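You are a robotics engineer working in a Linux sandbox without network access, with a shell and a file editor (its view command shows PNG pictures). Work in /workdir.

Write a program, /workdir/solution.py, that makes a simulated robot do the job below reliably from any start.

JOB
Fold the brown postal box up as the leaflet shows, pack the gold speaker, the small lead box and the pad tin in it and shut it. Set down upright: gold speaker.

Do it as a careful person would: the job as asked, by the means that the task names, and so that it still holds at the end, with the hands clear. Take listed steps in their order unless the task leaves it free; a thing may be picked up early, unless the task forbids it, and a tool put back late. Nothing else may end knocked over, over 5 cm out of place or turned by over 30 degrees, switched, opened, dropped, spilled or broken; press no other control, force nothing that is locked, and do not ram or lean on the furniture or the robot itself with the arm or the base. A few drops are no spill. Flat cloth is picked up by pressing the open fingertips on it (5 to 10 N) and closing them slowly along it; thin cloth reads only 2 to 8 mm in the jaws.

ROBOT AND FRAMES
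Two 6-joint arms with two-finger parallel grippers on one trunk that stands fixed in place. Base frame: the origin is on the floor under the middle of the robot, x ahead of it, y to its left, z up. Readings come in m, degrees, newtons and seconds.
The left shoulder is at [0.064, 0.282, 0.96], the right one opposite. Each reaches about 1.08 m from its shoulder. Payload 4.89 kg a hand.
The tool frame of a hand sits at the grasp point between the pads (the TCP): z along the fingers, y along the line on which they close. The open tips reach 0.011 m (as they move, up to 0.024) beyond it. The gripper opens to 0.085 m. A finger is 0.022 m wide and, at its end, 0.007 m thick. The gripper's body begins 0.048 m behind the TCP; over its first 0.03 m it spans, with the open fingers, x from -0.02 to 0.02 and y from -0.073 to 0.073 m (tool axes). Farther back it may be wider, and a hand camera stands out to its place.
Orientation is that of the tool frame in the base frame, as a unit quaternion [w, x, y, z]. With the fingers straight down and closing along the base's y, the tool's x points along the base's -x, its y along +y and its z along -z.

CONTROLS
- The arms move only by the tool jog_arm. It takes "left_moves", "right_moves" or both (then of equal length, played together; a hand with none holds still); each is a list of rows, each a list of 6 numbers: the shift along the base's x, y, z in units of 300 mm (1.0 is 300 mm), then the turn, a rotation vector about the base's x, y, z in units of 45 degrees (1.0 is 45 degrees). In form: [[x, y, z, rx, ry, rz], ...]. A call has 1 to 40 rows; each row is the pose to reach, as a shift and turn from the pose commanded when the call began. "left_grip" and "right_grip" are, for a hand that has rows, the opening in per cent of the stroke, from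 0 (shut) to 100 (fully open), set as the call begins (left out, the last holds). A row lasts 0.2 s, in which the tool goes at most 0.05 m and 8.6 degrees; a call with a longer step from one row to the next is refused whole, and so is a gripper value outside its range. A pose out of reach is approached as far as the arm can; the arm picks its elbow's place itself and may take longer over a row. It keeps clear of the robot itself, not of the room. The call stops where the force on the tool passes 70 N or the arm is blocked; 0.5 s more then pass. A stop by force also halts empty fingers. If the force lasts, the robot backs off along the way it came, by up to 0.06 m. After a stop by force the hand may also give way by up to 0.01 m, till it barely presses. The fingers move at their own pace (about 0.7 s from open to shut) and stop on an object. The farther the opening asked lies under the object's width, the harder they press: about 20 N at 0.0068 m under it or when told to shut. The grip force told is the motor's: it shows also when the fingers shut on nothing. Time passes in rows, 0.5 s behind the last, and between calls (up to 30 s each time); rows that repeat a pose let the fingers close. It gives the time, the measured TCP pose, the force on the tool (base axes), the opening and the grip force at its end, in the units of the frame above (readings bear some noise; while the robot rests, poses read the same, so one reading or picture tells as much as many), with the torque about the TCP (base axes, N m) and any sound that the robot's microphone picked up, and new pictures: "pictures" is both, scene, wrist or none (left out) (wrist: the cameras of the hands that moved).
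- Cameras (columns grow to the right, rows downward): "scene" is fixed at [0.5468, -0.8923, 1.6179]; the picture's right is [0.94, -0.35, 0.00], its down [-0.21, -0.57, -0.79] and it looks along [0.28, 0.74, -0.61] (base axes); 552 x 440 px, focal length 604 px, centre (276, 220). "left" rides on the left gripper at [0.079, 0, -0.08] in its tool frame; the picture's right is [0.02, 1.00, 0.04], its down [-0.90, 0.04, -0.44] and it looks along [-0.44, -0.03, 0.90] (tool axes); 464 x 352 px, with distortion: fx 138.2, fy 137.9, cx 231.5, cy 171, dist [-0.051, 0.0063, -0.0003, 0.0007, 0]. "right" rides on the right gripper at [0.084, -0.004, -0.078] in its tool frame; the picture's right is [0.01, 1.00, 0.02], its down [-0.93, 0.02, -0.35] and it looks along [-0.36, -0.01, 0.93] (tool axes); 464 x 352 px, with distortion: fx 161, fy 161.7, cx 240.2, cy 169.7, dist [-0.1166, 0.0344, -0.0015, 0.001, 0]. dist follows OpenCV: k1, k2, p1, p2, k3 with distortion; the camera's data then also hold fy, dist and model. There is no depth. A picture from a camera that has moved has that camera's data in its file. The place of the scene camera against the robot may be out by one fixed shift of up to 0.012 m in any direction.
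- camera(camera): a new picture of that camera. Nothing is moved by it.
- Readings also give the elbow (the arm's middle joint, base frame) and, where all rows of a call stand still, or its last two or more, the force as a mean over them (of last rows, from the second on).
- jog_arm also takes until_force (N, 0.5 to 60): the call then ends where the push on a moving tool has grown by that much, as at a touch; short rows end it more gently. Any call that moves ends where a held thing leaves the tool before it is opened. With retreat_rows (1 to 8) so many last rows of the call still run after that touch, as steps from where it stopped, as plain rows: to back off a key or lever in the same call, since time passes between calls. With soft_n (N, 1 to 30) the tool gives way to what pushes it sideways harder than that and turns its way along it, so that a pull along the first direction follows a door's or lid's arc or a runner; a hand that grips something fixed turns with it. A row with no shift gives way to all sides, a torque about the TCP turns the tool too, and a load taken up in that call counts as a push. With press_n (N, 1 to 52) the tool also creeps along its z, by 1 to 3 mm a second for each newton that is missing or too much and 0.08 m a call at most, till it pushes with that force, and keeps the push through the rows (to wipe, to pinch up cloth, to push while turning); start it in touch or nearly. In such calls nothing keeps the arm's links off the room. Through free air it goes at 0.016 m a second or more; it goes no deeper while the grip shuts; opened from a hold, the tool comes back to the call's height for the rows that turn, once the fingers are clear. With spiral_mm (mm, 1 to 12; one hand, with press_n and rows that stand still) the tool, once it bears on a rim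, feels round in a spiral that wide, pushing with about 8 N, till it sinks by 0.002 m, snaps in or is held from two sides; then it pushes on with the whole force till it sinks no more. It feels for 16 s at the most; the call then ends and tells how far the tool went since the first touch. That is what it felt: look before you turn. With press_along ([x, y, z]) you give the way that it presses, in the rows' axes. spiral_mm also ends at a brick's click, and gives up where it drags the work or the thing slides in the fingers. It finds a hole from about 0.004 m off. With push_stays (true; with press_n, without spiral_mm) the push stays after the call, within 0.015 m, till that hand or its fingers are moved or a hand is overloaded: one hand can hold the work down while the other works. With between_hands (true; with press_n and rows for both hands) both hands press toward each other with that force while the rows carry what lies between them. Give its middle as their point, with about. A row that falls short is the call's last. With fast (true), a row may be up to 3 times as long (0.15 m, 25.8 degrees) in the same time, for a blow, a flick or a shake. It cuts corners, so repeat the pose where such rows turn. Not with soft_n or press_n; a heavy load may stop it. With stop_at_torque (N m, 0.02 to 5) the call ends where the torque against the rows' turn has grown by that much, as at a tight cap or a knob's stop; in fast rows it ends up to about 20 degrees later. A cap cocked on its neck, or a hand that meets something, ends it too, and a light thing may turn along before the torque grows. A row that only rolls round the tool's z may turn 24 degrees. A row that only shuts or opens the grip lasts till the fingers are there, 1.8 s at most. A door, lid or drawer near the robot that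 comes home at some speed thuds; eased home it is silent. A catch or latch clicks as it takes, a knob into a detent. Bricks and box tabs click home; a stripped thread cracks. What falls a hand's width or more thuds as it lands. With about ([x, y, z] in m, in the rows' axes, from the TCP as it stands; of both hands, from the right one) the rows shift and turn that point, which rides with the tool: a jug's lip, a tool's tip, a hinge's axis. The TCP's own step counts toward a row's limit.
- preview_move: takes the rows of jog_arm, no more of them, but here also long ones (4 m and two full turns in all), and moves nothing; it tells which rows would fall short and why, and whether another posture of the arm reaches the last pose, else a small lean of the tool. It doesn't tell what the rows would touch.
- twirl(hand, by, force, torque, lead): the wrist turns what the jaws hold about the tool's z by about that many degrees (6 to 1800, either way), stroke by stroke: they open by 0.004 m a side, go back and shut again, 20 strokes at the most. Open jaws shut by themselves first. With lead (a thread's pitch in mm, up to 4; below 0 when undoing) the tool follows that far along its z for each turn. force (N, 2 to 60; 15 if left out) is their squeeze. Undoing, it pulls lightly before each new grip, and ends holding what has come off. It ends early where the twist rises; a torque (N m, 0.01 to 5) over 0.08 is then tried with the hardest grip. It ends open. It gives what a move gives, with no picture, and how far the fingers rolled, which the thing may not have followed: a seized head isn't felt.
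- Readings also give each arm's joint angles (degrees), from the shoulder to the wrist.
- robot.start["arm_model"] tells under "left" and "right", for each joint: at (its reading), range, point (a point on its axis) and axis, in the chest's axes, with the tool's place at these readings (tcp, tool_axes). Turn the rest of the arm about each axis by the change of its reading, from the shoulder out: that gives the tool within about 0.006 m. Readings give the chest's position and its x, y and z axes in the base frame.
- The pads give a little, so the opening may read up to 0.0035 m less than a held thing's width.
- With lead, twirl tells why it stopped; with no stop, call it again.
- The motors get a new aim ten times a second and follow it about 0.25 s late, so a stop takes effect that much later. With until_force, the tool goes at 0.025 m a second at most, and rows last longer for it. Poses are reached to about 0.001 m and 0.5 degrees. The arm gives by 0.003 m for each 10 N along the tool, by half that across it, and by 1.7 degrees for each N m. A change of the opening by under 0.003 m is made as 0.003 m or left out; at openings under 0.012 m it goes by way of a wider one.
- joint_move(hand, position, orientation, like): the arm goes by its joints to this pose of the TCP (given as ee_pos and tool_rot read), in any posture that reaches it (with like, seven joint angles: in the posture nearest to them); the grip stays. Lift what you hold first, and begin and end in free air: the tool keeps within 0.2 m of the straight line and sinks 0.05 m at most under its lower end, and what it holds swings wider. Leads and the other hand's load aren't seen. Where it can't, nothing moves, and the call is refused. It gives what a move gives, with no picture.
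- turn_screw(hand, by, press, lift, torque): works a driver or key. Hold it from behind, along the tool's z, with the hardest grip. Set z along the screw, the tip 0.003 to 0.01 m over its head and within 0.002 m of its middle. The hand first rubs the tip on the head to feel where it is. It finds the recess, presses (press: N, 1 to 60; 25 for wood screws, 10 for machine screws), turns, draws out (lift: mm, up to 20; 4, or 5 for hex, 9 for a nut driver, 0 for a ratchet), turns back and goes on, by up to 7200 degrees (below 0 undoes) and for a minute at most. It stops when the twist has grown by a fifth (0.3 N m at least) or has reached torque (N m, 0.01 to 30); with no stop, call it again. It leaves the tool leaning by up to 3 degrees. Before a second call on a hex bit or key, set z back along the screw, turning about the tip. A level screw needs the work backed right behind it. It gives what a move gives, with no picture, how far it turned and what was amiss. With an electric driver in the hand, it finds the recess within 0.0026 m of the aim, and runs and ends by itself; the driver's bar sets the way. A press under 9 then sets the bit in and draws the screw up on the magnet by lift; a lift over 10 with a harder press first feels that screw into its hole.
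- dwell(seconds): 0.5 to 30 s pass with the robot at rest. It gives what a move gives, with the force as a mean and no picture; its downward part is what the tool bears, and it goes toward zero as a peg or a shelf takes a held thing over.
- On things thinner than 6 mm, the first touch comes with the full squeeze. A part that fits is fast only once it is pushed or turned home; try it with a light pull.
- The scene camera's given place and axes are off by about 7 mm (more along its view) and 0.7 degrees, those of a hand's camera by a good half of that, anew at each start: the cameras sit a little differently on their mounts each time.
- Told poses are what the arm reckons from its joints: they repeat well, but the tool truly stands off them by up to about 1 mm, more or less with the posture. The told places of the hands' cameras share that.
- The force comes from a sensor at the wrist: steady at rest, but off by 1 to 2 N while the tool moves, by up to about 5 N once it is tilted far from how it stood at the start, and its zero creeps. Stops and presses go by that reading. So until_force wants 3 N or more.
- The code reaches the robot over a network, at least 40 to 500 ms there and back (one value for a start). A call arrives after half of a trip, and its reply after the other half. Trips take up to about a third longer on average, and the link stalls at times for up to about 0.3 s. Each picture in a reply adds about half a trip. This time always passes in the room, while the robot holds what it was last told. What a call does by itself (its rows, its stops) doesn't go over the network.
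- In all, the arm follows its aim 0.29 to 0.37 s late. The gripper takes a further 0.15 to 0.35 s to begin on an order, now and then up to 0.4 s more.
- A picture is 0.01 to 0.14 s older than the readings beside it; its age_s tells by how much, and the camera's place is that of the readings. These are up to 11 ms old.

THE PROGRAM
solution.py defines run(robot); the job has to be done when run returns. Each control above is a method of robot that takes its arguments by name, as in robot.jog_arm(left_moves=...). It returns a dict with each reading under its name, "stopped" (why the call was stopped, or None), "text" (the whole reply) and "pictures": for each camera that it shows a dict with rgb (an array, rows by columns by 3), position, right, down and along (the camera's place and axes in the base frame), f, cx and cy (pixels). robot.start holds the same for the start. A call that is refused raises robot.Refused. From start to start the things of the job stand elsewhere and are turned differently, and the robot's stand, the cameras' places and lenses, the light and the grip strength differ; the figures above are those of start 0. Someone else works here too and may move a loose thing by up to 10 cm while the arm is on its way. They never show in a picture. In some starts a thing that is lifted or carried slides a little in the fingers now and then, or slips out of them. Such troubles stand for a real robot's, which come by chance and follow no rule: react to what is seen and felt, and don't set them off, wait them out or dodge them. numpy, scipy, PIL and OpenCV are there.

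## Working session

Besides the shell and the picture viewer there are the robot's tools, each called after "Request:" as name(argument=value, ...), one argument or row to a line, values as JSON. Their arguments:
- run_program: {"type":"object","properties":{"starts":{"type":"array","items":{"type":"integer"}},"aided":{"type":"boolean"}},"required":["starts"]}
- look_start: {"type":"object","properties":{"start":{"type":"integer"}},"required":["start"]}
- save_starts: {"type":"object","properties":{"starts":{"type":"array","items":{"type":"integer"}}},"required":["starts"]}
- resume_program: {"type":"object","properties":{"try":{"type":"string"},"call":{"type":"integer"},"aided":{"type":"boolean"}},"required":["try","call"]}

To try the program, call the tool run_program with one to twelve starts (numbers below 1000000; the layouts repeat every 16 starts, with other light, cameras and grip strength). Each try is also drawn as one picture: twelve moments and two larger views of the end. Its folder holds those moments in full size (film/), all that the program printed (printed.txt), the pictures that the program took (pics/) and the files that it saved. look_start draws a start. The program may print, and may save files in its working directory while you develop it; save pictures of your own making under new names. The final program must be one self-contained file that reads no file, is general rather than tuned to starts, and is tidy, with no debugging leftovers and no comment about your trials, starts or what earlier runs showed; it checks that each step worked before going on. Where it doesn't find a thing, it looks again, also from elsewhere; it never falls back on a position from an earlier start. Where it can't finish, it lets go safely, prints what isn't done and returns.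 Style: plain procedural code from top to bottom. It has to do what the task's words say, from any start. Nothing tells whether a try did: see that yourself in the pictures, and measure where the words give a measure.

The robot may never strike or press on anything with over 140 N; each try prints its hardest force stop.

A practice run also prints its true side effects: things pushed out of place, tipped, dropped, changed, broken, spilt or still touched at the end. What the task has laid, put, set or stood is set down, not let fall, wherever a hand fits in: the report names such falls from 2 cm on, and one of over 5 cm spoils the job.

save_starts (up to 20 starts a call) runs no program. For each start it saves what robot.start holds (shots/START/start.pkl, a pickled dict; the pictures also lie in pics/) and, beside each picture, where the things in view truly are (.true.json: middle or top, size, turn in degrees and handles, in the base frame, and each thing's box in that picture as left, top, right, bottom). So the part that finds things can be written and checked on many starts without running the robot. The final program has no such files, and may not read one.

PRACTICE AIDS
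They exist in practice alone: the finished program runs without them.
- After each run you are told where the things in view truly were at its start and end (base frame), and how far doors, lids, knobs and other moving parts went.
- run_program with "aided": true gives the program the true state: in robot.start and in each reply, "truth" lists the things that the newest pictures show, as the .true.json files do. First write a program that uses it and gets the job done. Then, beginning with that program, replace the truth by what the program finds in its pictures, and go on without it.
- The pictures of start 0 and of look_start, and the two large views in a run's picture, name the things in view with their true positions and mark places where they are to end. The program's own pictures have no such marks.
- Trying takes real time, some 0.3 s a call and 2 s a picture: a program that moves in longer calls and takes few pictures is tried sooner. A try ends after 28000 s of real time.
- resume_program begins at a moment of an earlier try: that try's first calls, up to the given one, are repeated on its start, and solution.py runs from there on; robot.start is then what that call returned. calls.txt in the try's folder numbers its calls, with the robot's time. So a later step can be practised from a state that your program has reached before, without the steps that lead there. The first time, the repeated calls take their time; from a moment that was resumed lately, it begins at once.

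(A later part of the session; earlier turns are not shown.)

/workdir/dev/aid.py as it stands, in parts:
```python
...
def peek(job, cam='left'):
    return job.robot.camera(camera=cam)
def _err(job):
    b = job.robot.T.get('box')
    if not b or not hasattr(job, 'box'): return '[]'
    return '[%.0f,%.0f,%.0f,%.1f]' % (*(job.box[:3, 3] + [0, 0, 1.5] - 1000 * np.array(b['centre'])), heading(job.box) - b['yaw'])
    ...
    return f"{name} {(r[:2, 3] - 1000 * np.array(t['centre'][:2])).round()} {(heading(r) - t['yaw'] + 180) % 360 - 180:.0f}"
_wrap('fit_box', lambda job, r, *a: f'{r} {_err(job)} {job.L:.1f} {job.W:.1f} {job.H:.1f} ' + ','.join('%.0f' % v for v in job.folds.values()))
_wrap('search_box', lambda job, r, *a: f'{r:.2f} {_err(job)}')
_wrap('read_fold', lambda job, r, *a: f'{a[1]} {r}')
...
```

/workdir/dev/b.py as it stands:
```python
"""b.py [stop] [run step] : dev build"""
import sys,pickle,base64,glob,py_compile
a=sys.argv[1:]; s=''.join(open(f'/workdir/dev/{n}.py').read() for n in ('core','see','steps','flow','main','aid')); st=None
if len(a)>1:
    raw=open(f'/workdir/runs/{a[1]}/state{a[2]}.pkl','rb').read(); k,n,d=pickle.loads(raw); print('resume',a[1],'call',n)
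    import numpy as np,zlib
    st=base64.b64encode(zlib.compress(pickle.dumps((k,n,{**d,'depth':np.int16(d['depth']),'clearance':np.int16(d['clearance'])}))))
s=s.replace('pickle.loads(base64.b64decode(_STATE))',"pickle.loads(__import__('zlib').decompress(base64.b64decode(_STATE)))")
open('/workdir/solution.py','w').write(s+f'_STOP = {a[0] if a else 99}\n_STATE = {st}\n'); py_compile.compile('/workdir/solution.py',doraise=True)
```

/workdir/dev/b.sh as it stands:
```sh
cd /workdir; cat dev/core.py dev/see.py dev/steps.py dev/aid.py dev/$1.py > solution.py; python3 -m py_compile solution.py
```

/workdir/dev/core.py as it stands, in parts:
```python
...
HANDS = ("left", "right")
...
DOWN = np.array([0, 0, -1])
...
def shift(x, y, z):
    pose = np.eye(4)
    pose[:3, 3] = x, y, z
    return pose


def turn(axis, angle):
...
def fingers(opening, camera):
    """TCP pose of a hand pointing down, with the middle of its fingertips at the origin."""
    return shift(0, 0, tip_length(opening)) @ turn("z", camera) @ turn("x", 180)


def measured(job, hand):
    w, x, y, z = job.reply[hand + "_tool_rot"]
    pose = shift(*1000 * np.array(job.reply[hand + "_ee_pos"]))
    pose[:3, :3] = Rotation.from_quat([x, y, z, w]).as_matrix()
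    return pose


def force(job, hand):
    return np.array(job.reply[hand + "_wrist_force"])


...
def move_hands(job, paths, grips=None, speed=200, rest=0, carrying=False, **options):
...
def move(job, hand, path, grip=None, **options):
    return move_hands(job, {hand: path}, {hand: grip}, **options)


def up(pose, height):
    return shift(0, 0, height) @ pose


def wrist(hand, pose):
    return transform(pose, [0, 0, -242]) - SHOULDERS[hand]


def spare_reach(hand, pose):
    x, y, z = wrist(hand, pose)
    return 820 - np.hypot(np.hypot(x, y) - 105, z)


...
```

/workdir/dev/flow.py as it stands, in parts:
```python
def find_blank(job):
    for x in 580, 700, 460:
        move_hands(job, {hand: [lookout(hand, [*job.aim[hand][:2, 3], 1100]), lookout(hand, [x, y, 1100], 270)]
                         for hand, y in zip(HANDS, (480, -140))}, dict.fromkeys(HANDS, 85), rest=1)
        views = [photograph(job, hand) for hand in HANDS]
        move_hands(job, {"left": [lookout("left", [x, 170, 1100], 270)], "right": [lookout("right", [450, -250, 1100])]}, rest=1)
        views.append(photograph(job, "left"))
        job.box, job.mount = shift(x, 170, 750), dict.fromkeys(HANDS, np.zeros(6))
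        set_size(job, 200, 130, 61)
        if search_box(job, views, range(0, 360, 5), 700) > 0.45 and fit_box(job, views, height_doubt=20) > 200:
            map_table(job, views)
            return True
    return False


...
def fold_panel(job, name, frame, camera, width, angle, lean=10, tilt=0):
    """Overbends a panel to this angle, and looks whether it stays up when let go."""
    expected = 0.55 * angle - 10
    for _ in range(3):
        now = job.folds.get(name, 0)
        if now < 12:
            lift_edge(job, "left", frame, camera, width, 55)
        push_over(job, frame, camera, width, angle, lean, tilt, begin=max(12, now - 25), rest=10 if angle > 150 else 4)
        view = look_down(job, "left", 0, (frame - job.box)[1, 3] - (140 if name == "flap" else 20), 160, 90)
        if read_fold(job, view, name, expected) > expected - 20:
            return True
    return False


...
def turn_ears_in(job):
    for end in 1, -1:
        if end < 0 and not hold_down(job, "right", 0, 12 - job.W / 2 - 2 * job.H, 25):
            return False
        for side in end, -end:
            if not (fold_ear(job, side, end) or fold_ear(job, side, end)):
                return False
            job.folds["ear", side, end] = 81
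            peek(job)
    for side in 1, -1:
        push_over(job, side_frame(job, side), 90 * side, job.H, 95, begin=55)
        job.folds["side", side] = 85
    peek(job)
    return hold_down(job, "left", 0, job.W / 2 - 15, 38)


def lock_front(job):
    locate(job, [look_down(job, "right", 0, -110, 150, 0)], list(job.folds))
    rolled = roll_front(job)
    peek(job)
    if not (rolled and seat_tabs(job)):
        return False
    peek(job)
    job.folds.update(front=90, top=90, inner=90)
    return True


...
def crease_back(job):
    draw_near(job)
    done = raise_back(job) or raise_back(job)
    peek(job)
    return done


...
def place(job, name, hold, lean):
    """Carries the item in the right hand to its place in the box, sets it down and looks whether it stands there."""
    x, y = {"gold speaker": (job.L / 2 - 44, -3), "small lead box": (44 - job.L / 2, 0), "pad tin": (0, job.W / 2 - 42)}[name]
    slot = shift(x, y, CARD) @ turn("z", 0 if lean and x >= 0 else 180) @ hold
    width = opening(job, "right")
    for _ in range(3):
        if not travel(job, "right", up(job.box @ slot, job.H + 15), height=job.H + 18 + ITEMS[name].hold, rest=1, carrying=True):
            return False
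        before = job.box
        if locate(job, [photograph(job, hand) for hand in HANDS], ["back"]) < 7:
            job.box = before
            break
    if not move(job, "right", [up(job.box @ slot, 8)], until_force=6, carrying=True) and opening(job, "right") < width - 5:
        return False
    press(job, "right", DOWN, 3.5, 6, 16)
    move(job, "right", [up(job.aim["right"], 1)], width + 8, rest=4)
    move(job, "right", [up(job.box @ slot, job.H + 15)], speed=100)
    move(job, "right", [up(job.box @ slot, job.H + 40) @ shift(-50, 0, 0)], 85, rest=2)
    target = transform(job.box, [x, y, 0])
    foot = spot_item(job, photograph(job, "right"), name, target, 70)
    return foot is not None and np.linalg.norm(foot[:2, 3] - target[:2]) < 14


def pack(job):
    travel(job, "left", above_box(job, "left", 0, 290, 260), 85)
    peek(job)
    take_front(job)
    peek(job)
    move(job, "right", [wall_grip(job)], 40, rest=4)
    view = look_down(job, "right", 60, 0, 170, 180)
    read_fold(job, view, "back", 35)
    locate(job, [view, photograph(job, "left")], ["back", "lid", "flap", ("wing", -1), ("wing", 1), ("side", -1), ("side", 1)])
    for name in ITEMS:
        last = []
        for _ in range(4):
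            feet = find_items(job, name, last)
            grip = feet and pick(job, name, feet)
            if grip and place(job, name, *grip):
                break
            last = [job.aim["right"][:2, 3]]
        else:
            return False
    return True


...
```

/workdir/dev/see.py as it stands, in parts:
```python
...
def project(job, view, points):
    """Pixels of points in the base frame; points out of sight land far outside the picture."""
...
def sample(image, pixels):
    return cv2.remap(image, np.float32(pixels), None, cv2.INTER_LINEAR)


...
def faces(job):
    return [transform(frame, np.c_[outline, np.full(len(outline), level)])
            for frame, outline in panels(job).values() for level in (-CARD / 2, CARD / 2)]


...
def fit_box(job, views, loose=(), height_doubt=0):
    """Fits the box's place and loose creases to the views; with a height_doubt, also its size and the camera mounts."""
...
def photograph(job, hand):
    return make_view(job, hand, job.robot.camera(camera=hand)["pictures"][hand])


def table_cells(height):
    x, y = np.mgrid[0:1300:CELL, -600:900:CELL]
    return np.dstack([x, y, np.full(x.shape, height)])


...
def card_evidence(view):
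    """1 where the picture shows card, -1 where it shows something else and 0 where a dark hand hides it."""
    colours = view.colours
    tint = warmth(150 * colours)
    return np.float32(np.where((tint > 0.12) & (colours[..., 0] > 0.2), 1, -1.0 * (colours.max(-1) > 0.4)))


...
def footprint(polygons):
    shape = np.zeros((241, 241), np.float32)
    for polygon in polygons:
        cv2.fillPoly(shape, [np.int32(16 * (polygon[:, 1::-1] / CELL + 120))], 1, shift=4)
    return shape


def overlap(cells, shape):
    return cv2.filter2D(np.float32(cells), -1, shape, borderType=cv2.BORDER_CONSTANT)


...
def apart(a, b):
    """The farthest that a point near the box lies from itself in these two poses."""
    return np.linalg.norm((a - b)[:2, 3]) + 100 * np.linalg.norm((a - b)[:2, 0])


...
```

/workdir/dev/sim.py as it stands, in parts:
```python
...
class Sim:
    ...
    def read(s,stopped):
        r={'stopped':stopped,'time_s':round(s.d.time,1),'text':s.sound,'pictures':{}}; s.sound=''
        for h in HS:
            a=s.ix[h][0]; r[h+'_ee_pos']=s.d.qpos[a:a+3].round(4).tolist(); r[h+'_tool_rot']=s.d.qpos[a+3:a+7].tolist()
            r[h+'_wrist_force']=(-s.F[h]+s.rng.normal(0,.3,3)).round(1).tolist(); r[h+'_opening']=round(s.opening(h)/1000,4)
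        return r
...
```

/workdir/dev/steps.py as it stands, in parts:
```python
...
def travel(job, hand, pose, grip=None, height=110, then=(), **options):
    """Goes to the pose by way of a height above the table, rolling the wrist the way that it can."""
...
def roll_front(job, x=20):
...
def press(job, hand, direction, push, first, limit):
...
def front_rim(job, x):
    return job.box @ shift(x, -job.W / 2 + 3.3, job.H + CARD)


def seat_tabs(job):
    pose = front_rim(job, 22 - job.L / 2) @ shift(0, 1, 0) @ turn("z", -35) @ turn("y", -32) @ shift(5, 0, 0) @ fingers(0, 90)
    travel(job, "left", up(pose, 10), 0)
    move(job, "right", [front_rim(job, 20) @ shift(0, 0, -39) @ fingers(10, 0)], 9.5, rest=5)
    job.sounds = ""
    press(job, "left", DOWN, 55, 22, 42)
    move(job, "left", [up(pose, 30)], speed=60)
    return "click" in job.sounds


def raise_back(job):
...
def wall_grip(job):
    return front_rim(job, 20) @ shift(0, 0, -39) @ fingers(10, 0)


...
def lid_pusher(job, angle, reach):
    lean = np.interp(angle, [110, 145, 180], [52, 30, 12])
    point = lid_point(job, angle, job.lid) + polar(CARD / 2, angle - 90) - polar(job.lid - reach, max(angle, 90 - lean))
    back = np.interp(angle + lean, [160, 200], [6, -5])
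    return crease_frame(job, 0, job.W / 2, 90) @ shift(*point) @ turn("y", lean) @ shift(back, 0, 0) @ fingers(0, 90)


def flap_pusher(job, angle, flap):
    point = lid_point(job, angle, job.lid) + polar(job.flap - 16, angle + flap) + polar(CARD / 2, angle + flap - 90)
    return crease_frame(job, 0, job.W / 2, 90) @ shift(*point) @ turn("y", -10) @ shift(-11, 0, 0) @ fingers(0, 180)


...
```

Request:
run_program(
  starts=[0,7,14],
  aided=true,
)

```text
start 0: the program ran to its end; ended at 681 s after 324 calls; force stops 0; side effects: none; picture: runs/037_start0/film.png
truly, at the start (base frame, m): brown postal box middle [0.802, 0.245, 0.74], turned -25.0 degrees; gold speaker middle [0.851, -0.245, 0.768], turned 43.0 degrees; brown postal box inside top [0.803, 0.247, 0.741], turned -25.0 degrees; small lead box middle [0.845, -0.144, 0.758], turned -14.0 degrees; pad tin middle [0.846, -0.035, 0.755], turned 138.0 degrees; brown postal box left front ear middle [0.651, 0.217, 0.74], turned to -0.0 degrees (shut 90.0, open 0.0); brown postal box left side middle [0.689, 0.298, 0.74], turned to -0.0 degrees (shut 90.0, open 0.0); brown postal box left back ear middle [0.727, 0.38, 0.74], turned to 0.0 degrees (shut 90.0, open 0.0); brown postal box front wall middle [0.762, 0.16, 0.74], turned to -0.0 degrees (shut 90.0, open 0.0); brown postal box wall top middle [0.748, 0.129, 0.74], turned to 0.0 degrees (shut 90.0, open 0.0); brown postal box inner wall middle [0.734, 0.099, 0.74], turned to 0.0 degrees (shut 90.0, open 0.0); brown postal box left lid wing middle [0.779, 0.462, 0.74], turned to 0.0 degrees (shut 90.0, open 0.0); brown postal box back wall middle [0.842, 0.331, 0.74], turned to -0.0 degrees (shut 90.0, open 0.0); brown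 postal box lid middle [0.88, 0.412, 0.74], turned to -0.0 degrees (shut 90.0, open 0.0)
truly, at the end (base frame, m): brown postal box wall top middle [0.746, 0.052, 0.801], turned to 90.2 degrees (shut 90.0, open 0.0); brown postal box back wall middle [0.747, 0.178, 0.77], turned to 88.1 degrees (shut 90.0, open 0.0); brown postal box front wall middle [0.746, 0.049, 0.77], turned to 89.5 degrees (shut 90.0, open 0.0); brown postal box inner wall middle [0.746, 0.056, 0.771], turned to 89.2 degrees (shut 90.0, open 0.0); brown postal box lid flap middle [0.746, 0.061, 0.769], turned to 85.1 degrees (shut 90.0, open 0.0); brown postal box left front ear middle [0.68, 0.053, 0.77], turned to 89.6 degrees (shut 90.0, open 0.0); brown postal box lid middle [0.746, 0.12, 0.798], turned to 94.7 degrees (shut 90.0, open 0.0); order tray middle [0.852, -0.14, 0.745], turned 177.0 degrees; brown postal box left side middle [0.651, 0.114, 0.77], turned to 89.7 degrees (shut 90.0, open 0.0); brown postal box right side middle [0.841, 0.112, 0.77], turned to 89.7 degrees (shut 90.0, open 0.0); spray bottle middle [1.097, -0.258, 0.873], turned 35.0 degrees
truly, parts that move: brown postal box left front ear turns from 90 (shut) to 0 (open) degrees: -0 at the start, -66.2 to 153.1 on the way, 89.6 at the end; brown postal box left side turns from 90 (shut) to 0 (open) degrees: -0 at the start, -0.4 to 157.5 on the way, 89.7 at the end; brown postal box left back ear turns from 90 (shut) to 0 (open) degrees: 0 at the start, -65.9 to 153.4 on the way, 89.5 at the end; brown postal box front wall turns from 90 (shut) to 0 (open) degrees: -0 at the start, -1.1 to 90.4 on the way, 89.5 at the end; brown postal box wall top turns from 90 (shut) to 0 (open) degrees: 0 at the start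, -0.1 to 93.6 on the way, 90.2 at the end; brown postal box inner wall turns from 90 (shut) to 0 (open) degrees: 0 at the start, 0 to 114.7 on the way, 89.2 at the end; brown postal box left lid wing turns from 90 (shut) to 0 (open) degrees: 0 at the start, -0.4 to 172 on the way, 95.9 at the end; brown postal box back wall turns from 90 (shut) to 0 (open) degrees: -0 at the start, -1.7 to 90.4 on the way, 88.1 at the end

start 7: the program ran to its end; ended at 367 s after 187 calls; force stops 0; side effects: post box front is still touched; post box inner is still touched; picture: runs/037_start7/film.png
truly, at the start (base frame, m): brown postal box middle [0.567, 0.203, 0.734], turned -160.0 degrees; gold speaker middle [0.42, -0.053, 0.762], turned 83.0 degrees; brown postal box inside top [0.568, 0.202, 0.736], turned -160.0 degrees; small lead box middle [0.419, -0.131, 0.752], turned -157.0 degrees; pad tin middle [0.476, -0.195, 0.75], turned -88.0 degrees; brown postal box left front ear middle [0.651, 0.336, 0.734], turned to -0.0 degrees (shut 90.0, open 0.0); brown postal box lid flap middle [0.667, -0.07, 0.734], turned to -0.0 degrees (shut 90.0, open 0.0); brown postal box left side middle [0.684, 0.246, 0.734], turned to -0.0 degrees (shut 90.0, open 0.0); order tray middle [0.442, -0.134, 0.739], turned 24.0 degrees; brown postal box right lid wing middle [0.532, -0.025, 0.734], turned to 0.0 degrees (shut 90.0, open 0.0); brown postal box front wall middle [0.532, 0.299, 0.734], turned to -0.0 degrees (shut 90.0, open 0.0); brown postal box wall top middle [0.521, 0.332, 0.734], turned to 0.0 degrees (shut 90.0, open 0.0); brown postal box inner wall middle [0.509, 0.364, 0.734], turned to 0.0 degrees (shut 90.0, open 0.0); brown postal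 box lid middle [0.636, 0.017, 0.734], turned to -0.0 degrees (shut 90.0, open 0.0); brown postal box left back ear middle [0.717, 0.155, 0.734], turned to 0.0 degrees (shut 90.0, open 0.0); spray bottle middle [0.944, -0.308, 0.868], turned 75.0 degrees
truly, at the end (base frame, m): brown postal box middle [0.597, 0.188, 0.734], turned -3.0 degrees; gold speaker middle [0.42, -0.053, 0.762], turned 83.0 degrees; brown postal box inside top [0.598, 0.19, 0.736], turned -3.0 degrees; small lead box middle [0.419, -0.131, 0.752], turned -157.0 degrees; pad tin middle [0.476, -0.195, 0.75], turned -88.0 degrees; brown postal box inner wall middle [0.595, 0.124, 0.769], turned to 110.7 degrees (shut 90.0, open 0.0); brown postal box wall top middle [0.594, 0.121, 0.799], turned to 68.0 degrees (shut 90.0, open 0.0); brown postal box front wall middle [0.594, 0.117, 0.766], turned to 90.0 degrees (shut 90.0, open 0.0); brown postal box right front ear middle [0.66, 0.118, 0.767], turned to 89.6 degrees (shut 90.0, open 0.0); brown postal box left front ear middle [0.529, 0.123, 0.767], turned to 89.6 degrees (shut 90.0, open 0.0); brown postal box right side middle [0.691, 0.184, 0.766], turned to 88.2 degrees (shut 90.0, open 0.0); brown postal box left side middle [0.504, 0.192, 0.766], turned to 88.2 degrees (shut 90.0, open 0.0); brown postal box right back ear middle [0.665, 0.256, 0.767], turned to 82.3 degrees (shut 90.0, open 0.0); brown postal box left back ear middle [0.536, 0.262, 0.767], turned to 81.3 degrees (shut 90.0, open 0.0); brown postal box back wall middle [0.602, 0.29, 0.735], turned to -0.0 degrees (shut 90.0, open 0.0); brown postal box lid middle [0.607, 0.386, 0.734], turned to -0.0 degrees (shut 90.0, open 0.0)
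truly, parts that move: brown postal box left front ear turns from 90 (shut) to 0 (open) degrees: -0 at the start, -72.3 to 155.7 on the way, 89.6 at the end; brown postal box lid flap turns from 90 (shut) to 0 (open) degrees: -0 at the start, -0 to -0 on the way, 0 at the end; brown postal box left side turns from 90 (shut) to 0 (open) degrees: -0 at the start, -0 to 159.4 on the way, 88.2 at the end; brown postal box right lid wing turns from 90 (shut) to 0 (open) degrees: 0 at the start, 0 to 0.1 on the way, 0.1 at the end; brown postal box front wall turns from 90 (shut) to 0 (open) degrees: -0 at the start, -1.4 to 90.4 on the way, 90 at the end; brown postal box wall top turns from 90 (shut) to 0 (open) degrees: 0 at the start, -0.1 to 69.5 on the way, 68 at the end; brown postal box inner wall turns from 90 (shut) to 0 (open) degrees: 0 at the start, 0 to 119.8 on the way, 110.7 at the end; brown postal box lid turns from 90 (shut) to 0 (open) degrees: -0 at the start, -0.3 to 0.3 on the way, -0 at the end
Not done: roll and lock the front wall, raise the back wall, fold the lid's wings and flap, pack the items, shut the lid, end

start 14: the program ran to its end; ended at 336 s after 156 calls; force stops 0; side effects: post box front is still touched; post box inner is still touched; picture: runs/037_start14/film.png
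truly, at the start (base frame, m): brown postal box middle [0.379, 0.193, 0.743], turned -85.0 degrees; gold speaker middle [0.316, -0.17, 0.77], turned -6.0 degrees; brown postal box inside top [0.38, 0.193, 0.744], turned -85.0 degrees; small lead box middle [0.386, -0.154, 0.76], turned 2.0 degrees; pad tin middle [0.439, -0.115, 0.757], turned 21.0 degrees; spray bottle middle [0.877, -0.131, 0.876], turned -55.0 degrees; brown postal box left lid wing middle [0.547, 0.325, 0.743], turned to 0.0 degrees (shut 90.0, open 0.0); brown postal box lid middle [0.553, 0.207, 0.743], turned to -0.0 degrees (shut 90.0, open 0.0); brown postal box lid flap middle [0.634, 0.214, 0.743], turned to -0.0 degrees (shut 90.0, open 0.0); brown postal box left back ear middle [0.454, 0.33, 0.743], turned to 0.0 degrees (shut 90.0, open 0.0); brown postal box back wall middle [0.469, 0.2, 0.743], turned to -0.0 degrees (shut 90.0, open 0.0); postal box leaflet middle [0.865, 0.26, 0.874], turned -86.0 degrees; brown postal box left side middle [0.368, 0.323, 0.743], turned to -0.0 degrees (shut 90.0, open 0.0); brown postal box right lid wing middle [0.566, 0.09, 0.743], turned to 0.0 degrees (shut 90.0, open 0.0); order tray middle [0.383, -0.135, 0.747], turned 114.0 degrees; brown postal box right back ear middle [0.476, 0.07, 0.743], turned to 0.0 degrees (shut 90.0, open 0.0)
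truly, at the end (base frame, m): brown postal box middle [0.516, 0.208, 0.743], turned -3.0 degrees; gold speaker middle [0.316, -0.17, 0.77], turned -6.0 degrees; brown postal box inside top [0.516, 0.209, 0.744], turned -3.0 degrees; small lead box middle [0.386, -0.154, 0.76], turned 2.0 degrees; pad tin middle [0.439, -0.115, 0.757], turned 21.0 degrees; brown postal box inner wall middle [0.513, 0.154, 0.775], turned to 110.3 degrees (shut 90.0, open 0.0); brown postal box front wall middle [0.513, 0.147, 0.773], turned to 89.9 degrees (shut 90.0, open 0.0); brown postal box wall top middle [0.513, 0.151, 0.804], turned to 68.5 degrees (shut 90.0, open 0.0); brown postal box right front ear middle [0.584, 0.147, 0.773], turned to 89.6 degrees (shut 90.0, open 0.0); brown postal box left front ear middle [0.442, 0.154, 0.773], turned to 89.6 degrees (shut 90.0, open 0.0); brown postal box left side middle [0.414, 0.213, 0.773], turned to 88.4 degrees (shut 90.0, open 0.0); brown postal box right side middle [0.617, 0.202, 0.773], turned to 88.3 degrees (shut 90.0, open 0.0); brown postal box right back ear middle [0.591, 0.265, 0.773], turned to 81.7 degrees (shut 90.0, open 0.0); brown postal box left back ear middle [0.447, 0.273, 0.773], turned to 81.2 degrees (shut 90.0, open 0.0); brown postal box back wall middle [0.52, 0.298, 0.743], turned to -0.0 degrees (shut 90.0, open 0.0); brown postal box lid middle [0.525, 0.383, 0.743], turned to -0.0 degrees (shut 90.0, open 0.0)
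truly, parts that move: brown postal box left lid wing turns from 90 (shut) to 0 (open) degrees: 0 at the start, 0 to 0 on the way, 0 at the end; brown postal box lid turns from 90 (shut) to 0 (open) degrees: -0 at the start, -0.1 to 0.3 on the way, -0 at the end; brown postal box lid flap turns from 90 (shut) to 0 (open) degrees: -0 at the start, -0 to -0 on the way, 0 at the end; brown postal box left back ear turns from 90 (shut) to 0 (open) degrees: 0 at the start, -72.4 to 152.4 on the way, 81.2 at the end; brown postal box back wall turns from 90 (shut) to 0 (open) degrees: -0 at the start, -0.7 to 2.2 on the way, -0 at the end; brown postal box left side turns from 90 (shut) to 0 (open) degrees: -0 at the start, -0 to 159.4 on the way, 88.4 at the end; brown postal box right lid wing turns from 90 (shut) to 0 (open) degrees: 0 at the start, 0 to 0 on the way, 0 at the end; brown postal box right back ear turns from 90 (shut) to 0 (open) degrees: 0 at the start, -70 to 152.5 on the way, 81.7 at the end
Not done: roll and lock the front wall, raise the back wall, fold the lid's wings and flap, pack the items, shut the lid, end
```

```bash
cd /workdir; python3 dev/l.py 037_start0 4 | cut -c1-520; python3 dev/l.py 037_start7 4 h | cut -c1-700 | tail -8;  python3 dev/l.py 037_start14 4 h | cut -c1-700 | tail -5; python3 dev/l.py 037 1 1 | grep -o "^#####.*\|L R > [^ ]*" | tr '\n' ' '
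```

```text
##### 037_start0
== 4 roll and lock the front wall call 120 > [-2,1,-0,0.3] #S 0.80 [3,2,-0,-2.7] #F 202 [0,0,-0,-0.6] 190.8 128.1 60.2 87,87,75,81,82,84
125 press 276.0 R [-3,-3,10] e[0,0,3]
126 lift_edge 277.2 R [-2,-3,5]
127 press 278.9 R [1,-3,4]; R [-1,-8,5] e[1,-2,1]; R [0,-11,6] e[1,-3,0]
130 lift_edge 285.3 R [1,-11,5] e[2,-5,1]; R e[0,0,-2]; R [0,-3,5]; R [1,-3,1] e[0,0,-2]; R
135 roll_front 299.0 R e[0,0,-2] o58.4; R [2,0,5]; R [1,-1,4] e[1,1,2] o49.2; R [0,1,5] e[0,1,3] o41.3; R [0,-1,5] o32.3
140 roll_front 314.7 R o27.1 stopped in row 1 (right hand): the held thing left the tool; the commanded pose is now the measured one; L [-2,0,26] e[3,2,10]; R [3,3,0] o27.1; R [1,3,4] e[-3,-2,2] o18.2; R [4,9,10] e[-3,0,6] o9.6 > [-1,0,-0,0.4] i110 t70 f90 rfe90 nfe90 rs88 ns88
148 seat_tabs 330.5 R o9.6
149 press 332.4 L [0,1,27] e[1,1,11] heard: click, click; L [-4,1,52] e[1,1,23]
151 seat_tabs 336.9 L > [-3,0,-2,0.4] 1 i87 t94 ns90 rs90
== 5 raise the back wall call 152
153 draw_near 339.4 R e[-2,-2,1] o9.6; R [0,1,4] e[-1,-1,3]
157 press 349.8 L [-1,1,6] e[0,0,2]
158 lift_edge 351.1 L [2,0,1]
159 press 352.8 L [0,2,3]; L [0,4,3]; L [0,6,3] e[-1,2,0]; L [-1,8,2] e[-1,3,0]
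163 lift_edge 360.6 L [-2,10,7] e[0,3,3]; L
165 raise_back 364.2 L [1,-2,0] o39.9; L; L [2,-5,0] o3.3
168 press 370.4 L [2,-8,1] e[0,-3,0]; L [3,-10,0] e[0,-4,0]
170 raise_back 377.1 L [0,2,-3] > [-3,-1,-4,-0.6] 4 flap-18 l6 b89; L [1,-3,-2]; L o84.8; L > [-3,0,-1,0.4] 1 rbe85 b34 flap17
== 6 fold the lid's wings and flap call 175
176 fold_lid_edges 389.1 R o40.3 > [-3,1,-0,0.4] t92
180 hold_down 400.2 R
181 press 402.1 R [-3,-4,15] e[0,-1,11]; R [-4,-7,26] e[0,-1,17]
183 hold_down 404.6 R [5,4,25] e[2,1,17] > [-4,-10,-34,0.4] 33 b32
186 press 410.8 L; L
188 lift_edge 413.5 L
189 press 415.2 L; L; L [-8,1,0] e[-3,0,0]
192 lift_edge 421.7 L [-10,2,8] e[-3,0,3]; L
195 push_over 432.3 L [0,-2,10] e[0,0,4]; L > [-4,-9,-34,0.4] 33 nw96 #R (wing, -1) 105
201 press 442.4 L [0,-1,4] e[0,0,2]; L [1,0,6] e[0,0,3]
203 lift_edge 445.1 L [1,0,2]
204 press 446.8 L [13,1,0] e[3,1,1]
205 lift_edge 450.3 L [7,1,4] e[1,0,2]; L
208 push_over 461.8 L [0,-3,12] e[1,0,5]; L > [-3,-9,-34,-0.6] 33 rw97 #R (wing, 1) 95
214 press 473.5 L [-3,2,7] e[0,0,2]
215 lift_edge 474.7 L [-2,0,4]
216 press 476.4 L [0,3,4]; L [0,3,4]; L [-1,3,4]; L [0,6,4] e[0,2,1]
220 lift_edge 484.3 L [1,2,-2]; L
223 push_over 494.1 L [0,2,0]; L
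226 travel 500.9 L [-1,12,-2] e[-5,25,-6] left hand out of reach, approached as far as the arm can: row 11 (row 11: the arm would meet the other arm; short by 0.005 m and 2.0 degrees) > flap51 #R flap 55
== 7 pack the items call 227
232 take_front 515.8 R e[-1,-2,0]; R o55.1; R e[-2,-1,1] o30.0; R e[-2,-1,1] o9.9; R e[-2,-1,1]; R e[-2,-1,1] o9.6 > [-3,0,-1,0.4] 1 i89
239 pack 527.3 R e[-2,-1,1] o39.6 > [-3,1,-0,0.4] t90 #R back 30 #S 0.25 [-3,1,-0,0.4] #I gold speaker [-1. -0.] -43 #I small lead box [-1.  1.] -1 #I pad tin [1. 0.] -138 #I gold speaker [ 0. -0.] -43
249 pick 545.4 R; R [0,0,4] o48.8 #S 0.77 [-5,3,-0,0.4] #F 212 [-2,-1,-0,-0.0] 190.8 128.1 60.2 87,87,75,81,82,84,90,90,90,105,95,55,31
255 place 557.3 R [1,0,-2]
256 press 558.8 R [0,0,-2]; R; R [1,1,3] e[-1,-1,3]
259 place 563.6 R o57.1; R
261 place 567.1 R e[-43,-1,-20] o85.1 right hand out of reach, approached as far as the arm can: row 1 (row 1: joint 3 at its end (1 is at the shoulder); short by 0.019 m and 0.0 degrees) #I gold speaker [-1.  0.] -42 #I gold speaker None #I small lead box [-1.  2.] 5 #I pad tin [1. 1.] -138 #I small lead box [-0.  1.] 2
269 pick 580.5 R; R o36.0 #S 0.69 [5,3,-0,0.4] #F 179 [-1,-1,-0,-0.1] 190.8 128.1 60.2 87,87,75,81,82,84,90,90,90,105,95,55,32
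275 place 592.4 R
276 press 593.8 R [-1,0,3]; R [-2,-1,8] e[1,0,2]
278 place 597.2 R o44.9; R; R o84.8 #I small lead box [-0. -1.] -1 #I gold speaker None #I small lead box None #I pad tin [1. 1.] -138 #I pad tin [1. 0.] -138
287 pick 611.9 R; R o38.3 #S 0.74 [0,3,-0,0.4] #F 177 [1,-1,-0,0.9] 190.8 128.1 60.2 87,87,75,81,82,84,90,90,90,105,95,55,32
293 place 623.0 R
294 press 624.4 R; R [0,0,3]; R [-1,0,4] e[1,0,2]
297 place 630.2 R o46.5; R
299 place 633.8 R e[-6,0,-4] o85.1 right hand out of reach, approached as far as the arm can: row 2 (row 2: joint 3 at its end (1 is at the shoulder); short by 0.007 m and 0.0 degrees) #I pad tin [-0. -1.] -116
== 8 shut the lid call 300
303 press 641.1 R [-1,-2,10] e[0,-1,5]; R [-4,-2,17] e[0,-1,8]
306 shut_lid 651.7 L [1,7,5] e[1,-1,2] > [-3,2,-0,0.4] l54 b90 nbe90; R [0,-2,0]; R [0,-5,1] e[0,-2,0] > [-3,3,-0,0.4] flap104 l63 b86 rbe89
[-1.09928381  2.99546493 -1.05188252] [-0.03326812  2.16105688 -0.30306704]
311 shut_lid 662.1 L [2,2,4] e[1,-3,3] R [-1,-2,10] e[0,-1,5] > [-3,-5,-0,0.4] flap96 l79; R > [-3,-4,-0,-0.6]; L [0,1,4] e[1,-4,2] > [-4,0,-0,-0.6] l94 b89 flap86
317 press 668.9 L [-3,1,10] e[1,-3,5]; L [-2,2,12] e[1,-4,7]
320 shut_lid 676.6 L e[0,-4,1]
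322 close_box 680.7 L e[0,-4,2] R
== 9 end call 324
162 press 313.9 l [4,-2,29] R [0,0,3]; l [3,-1,29] R [-1,-9,3] e[0,-3,0]
164 lift_edge 318.5 l [3,1,28] R [-1,-9,6] e[1,-3,2]; l [2,1,29] R; l [3,0,29] R; l [2,0,29] R; l [2,1,29] R
169 roll_front 331.0 l [0,2,30] R o58.0; l [0,2,29] R [1,0,6] e[0,1,3]; l [1,1,29] R [-1,1,6] e[0,1,3] o47.6; l [1,2,28] R [-2,0,10] e[0,0,4] o36.4
173 roll_front 343.1 l [1,-1,4] R [1,0,2] e[0,1,4] o34.8 stopped in row 2 (right hand): the held thing left the tool; the commanded pose is now the measured one; L [-1,2,32] e[3,2,10]
175 roll_front 346.1 l [0,0,6] R [-1,1,4] e[0,1,4] o33.2 stopped in row 1 (right hand): the held thing left the tool; the commanded pose is now the measured one; L [0,2,31] e[3,2,10] r [-1,3,3]; l [0,2,31] R [-1,0,7] e[1,0,2] o33.2; l [0,2,31] R [-1,1,12] e[1,1,5] o27.2; l [1,2,30] R [0,6,17] e[1,3,8] o21.9; l [0,2,31] R [0,1,15] e[1,1,7] o9.2 > [0,-1,0,0.1] t60 i120 f90 rfe90 nfe90 rs88 ns88
184 seat_tabs 362.5 R [0,0,3] o10.9
185 press 364.2 L [-4,2,33] e[0,0,13]; L [-6,2,59] e[0,0,23] r [3,-1,0]
187 seat_tabs 367.3 L
139 roll_front 299.6 l [-2,2,32] R e[1,1,-2] o58.4; l [-2,2,32] R [-1,2,5]; l [-2,2,32] R [0,1,5] o48.8; l [-2,1,32] R [1,1,6] o41.6
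143 roll_front 312.6 R [-1,0,4] e[1,1,2] o33.5 stopped in row 2 (right hand): the held thing left the tool; the commanded pose is now the measured one; L [-2,4,32] e[3,2,10] r [1,1,3]; l [-2,3,32] R [2,0,5] o33.5; l [-1,3,32] R [-1,-2,12] e[1,0,5] o27.2; l [-2,3,33] R [1,1,10] e[1,1,5] o20.4; l [-2,4,32] R [-2,-3,19] e[0,0,7] o9.2 > [2,0,-0,0.2] t59 i120 f90 rfe90 nfe90 rs88
152 seat_tabs 329.5 R o11.2
153 press 331.1 L [0,0,2] e[1,0,13] stopped in row 4 (right hand): the held thing left the tool; the commanded pose is now the measured one; L [-2,2,34] e[1,1,12]; L [-4,2,59] e[1,1,20]
156 seat_tabs 335.9 L [0,-1,-2] e[0,0,-2]
##### 037_start0 L R > [-6,-2,-1,0.8] ##### 037_start14 L R > [10,4,-3,6.9] L R > [2,-1,-3,1.1] ##### 037_start7 L R > [-15,-15,1,12.1] L R > [7,-5,1,5.4] L R > [20,-6,1,7.8] L R > [3,-1,1,1.9] 
```

View /workdir/runs/037_start0/film.png

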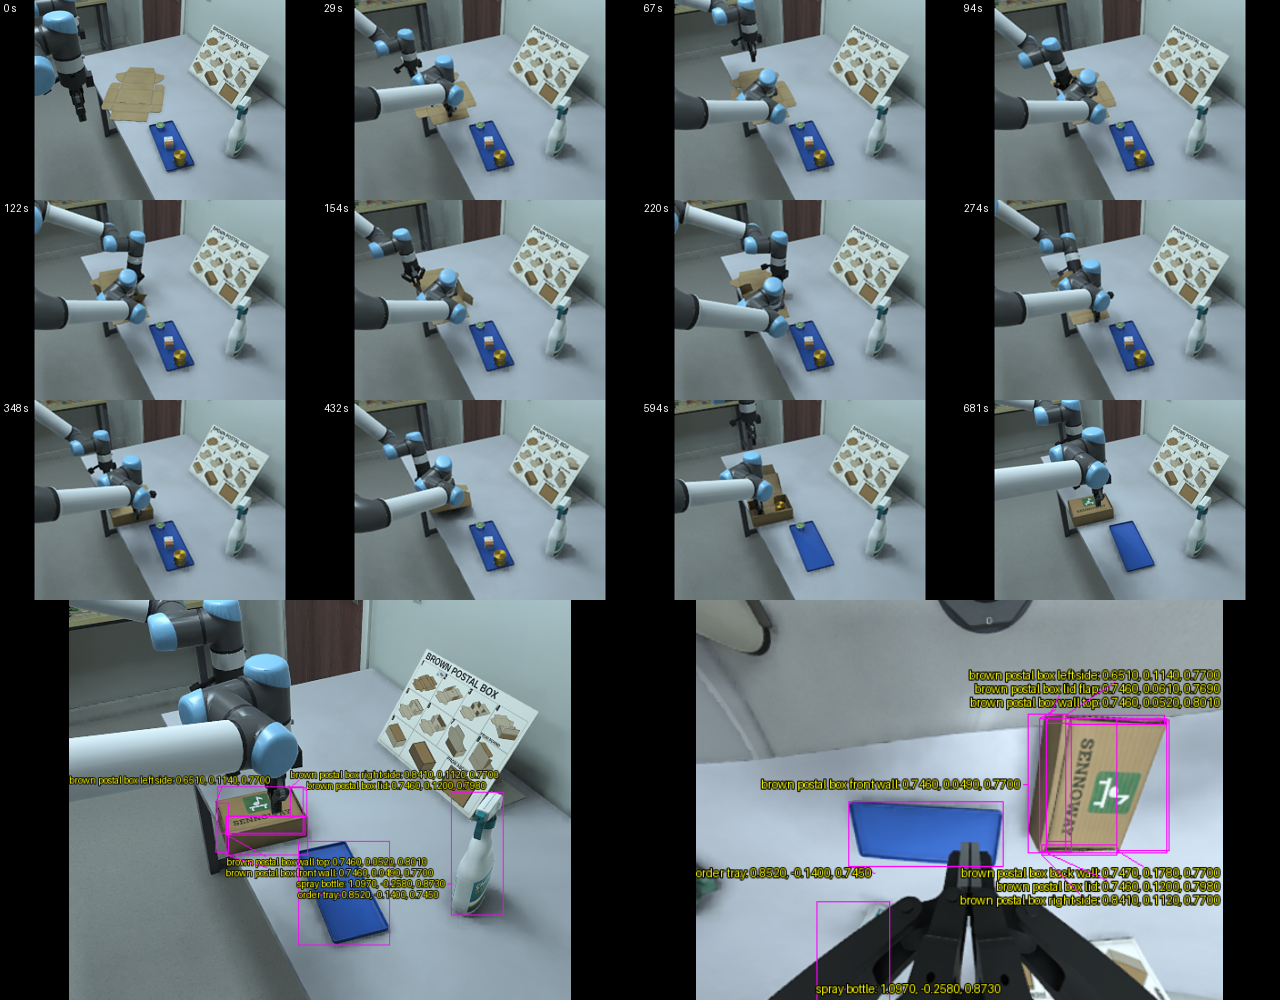

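```bash
cd /workdir && python3 dev/ed.py dev/steps.py <<'P'
def seat_tabs(job):
    """Presses the rolled wall's tabs into their slots: first with the wall pinched, to line them up, then with it loose."""
    pose = front_rim(job, 22 - job.L / 2) @ shift(0, 1, 0) @ turn("z", -35) @ turn("y", -32) @ shift(5, 0, 0) @ fingers(0, 90)
    travel(job, "left", up(pose, 12), 0)
    for _ in range(3):
        move(job, "right", [wall_grip(job)], 0, rest=4)
        press(job, "left", DOWN, 50, 20, 42)
        peek(job, "right")
        move(job, "right", [wall_grip(job)], 14, rest=4)
        peek(job, "right")
        move(job, "left", [up(job.aim["left"], (force(job, "left")[2] - 60) / 3)], speed=30, rest=3)
        move(job, "left", [up(pose, 12)], speed=60, rest=1)
        peek(job, "right")
        if "click" in job.sounds:
            return True
    return False
def shut_lid(job, bent=110, lever=42):
    start = lid_pusher(job, 20, job.lid - 22)
    travel(job, "left", shift(*70 * job.box[:3, 1]) @ start, 0, height=200, then=[start])
    path = [lid_pusher(job, a, np.interp(a, [60, 115], [job.lid - 22, lever])) for a in np.linspace(25, 148, 22)]
    move(job, "left", path, speed=100)
    start = flap_pusher(job, 143, 35)
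    move(job, "right", [job.aim["right"] @ shift(0, 0, -20), job.aim["right"] @ shift(25, 0, -30), shift(*-25 * job.box[:3, 1]) @ start, start], speed=60)
    move(job, "right", [flap_pusher(job, 143, f) for f in np.linspace(40, bent, 10)], speed=60, rest=1)
    peek(job)
    give = {hand: shift(*(job.aim[hand] - measured(job, hand))[:3, 3]) for hand in HANDS}
    angles = np.linspace(143, 162, 8)
    move_hands(job, {"left": [give["left"] @ lid_pusher(job, a + 3, lever) for a in angles], "right": [give["right"] @ flap_pusher(job, a, bent) for a in angles]}, speed=60, rest=1)
    move(job, "right", [shift(*-15 * job.box[:3, 1]) @ job.aim["right"], job.aim["right"] @ shift(40, 0, -50)], speed=60)
    peek(job)
    move(job, "left", [lid_pusher(job, a, lever) for a in np.linspace(169, 184, 7)], speed=40, rest=10)
    peek(job)
    move(job, "left", [up(job.aim["left"], 30)], speed=30)
P
python3 dev/ed.py dev/core.py <<'P'
def lookout(hand, point, camera=180):
    return within_reach(hand, shift(*point) @ fingers(85, camera))
def within_reach(hand, pose):
    while spare_reach(hand, pose) < 30:
        pose = shift(*-0.02 * wrist(hand, pose)[:2], 0) @ pose
    return pose
P
python3 dev/ed.py dev/see.py <<'P'
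def search_box(job, views, turns, span):
    """Moves the model, by span at most, to where it best covers the card seen; tells whether it found such a place."""
    cells = table_cells(job.box[2, 3])
    evidence = [sample(card_evidence(view), project(job, view, cells)) for view in views]
    start, found = job.box, []
    for angle in turns:
        job.box = start @ turn("z", angle)
        polygons = [p - start[:3, 3] for p in faces(job)]
        score = -9.0 * (np.linalg.norm(cells - start[:3, 3], axis=-1) > span)
        for view, seen in zip(views, evidence):
            eye = (view.pose - start)[:3, 3]
            shape = footprint([eye + (p - eye) * eye[2] / np.maximum(eye[2] - p[:, 2:], 50) for p in polygons])
            score += overlap(seen, 1.5 * shape - 0.5 * cv2.dilate(shape, np.ones((7, 7)))) / shape.sum() / len(views)
        best = np.unravel_index(score.argmax(), score.shape)
        found.append((score[best], shift(*cells[best] - start[:3, 3]) @ job.box))
    score, job.box = max(found + [(0.2, start)], key=lambda entry: entry[0])
    job.score = score
    return job.box is not start
def locate(job, views, loose=()):
    """Finds the box anew and tells how far it has moved."""
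    before = job.box
    if not search_box(job, views, range(-45, 46, 3), 150):
        return np.inf
    fit_box(job, views, loose)
    return apart(before, job.box)
P
python3 - <<'P'
s=open('dev/flow.py').read()
s=s.replace('range(0, 360, 5), 700) > 0.45','range(0, 360, 5), 700)')
s=s.replace('(frame - job.box)[1, 3] - (140 if name == "flap" else 20), 160, 90)','(np.linalg.inv(job.box) @ frame)[1, 3] - 10, 160, 90)')
s=s.replace('''    done = raise_back(job) or raise_back(job)
''','''    done = raise_back(job) or raise_back(job)
    job.folds["flap"] = 16
''')
s=s.replace('locate(job, [view, photograph(job, "left")],','locate(job, [photograph(job, "left"), view],')
s=s.replace('[up(job.box @ slot, job.H + 40) @ shift(-50, 0, 0)]','[within_reach("right", up(job.box @ slot, job.H + 40) @ shift(-40, 0, 0))]')
s=s.replace('''    rolled = roll_front(job)
''','''    job.sounds = ""
    rolled = roll_front(job)
''')
s=s.replace('''            job.folds["ear", side, end] = 81
            peek(job)
''','''            job.folds["ear", side, end] = 81
''')
open('dev/flow.py','w').write(s)
s=open('dev/aid.py').read().replace("f'{r:.2f} {_err(job)}'","f'{job.score:.2f}'").replace("""{job.L:.1f} {job.W:.1f} {job.H:.1f} ' + ','.join('%.0f' % v for v in job.folds.values()))""","""' + (f'{job.L:.1f} {job.W:.1f} {job.H:.1f}' if len(a[0]) > 3 else ','.join('%.0f' % job.folds[v] for v in (a[1] if len(a) > 1 else []))))""")
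open('dev/aid.py','w').write(s)
P
python3 dev/b.py
```

```text
(no output)
```

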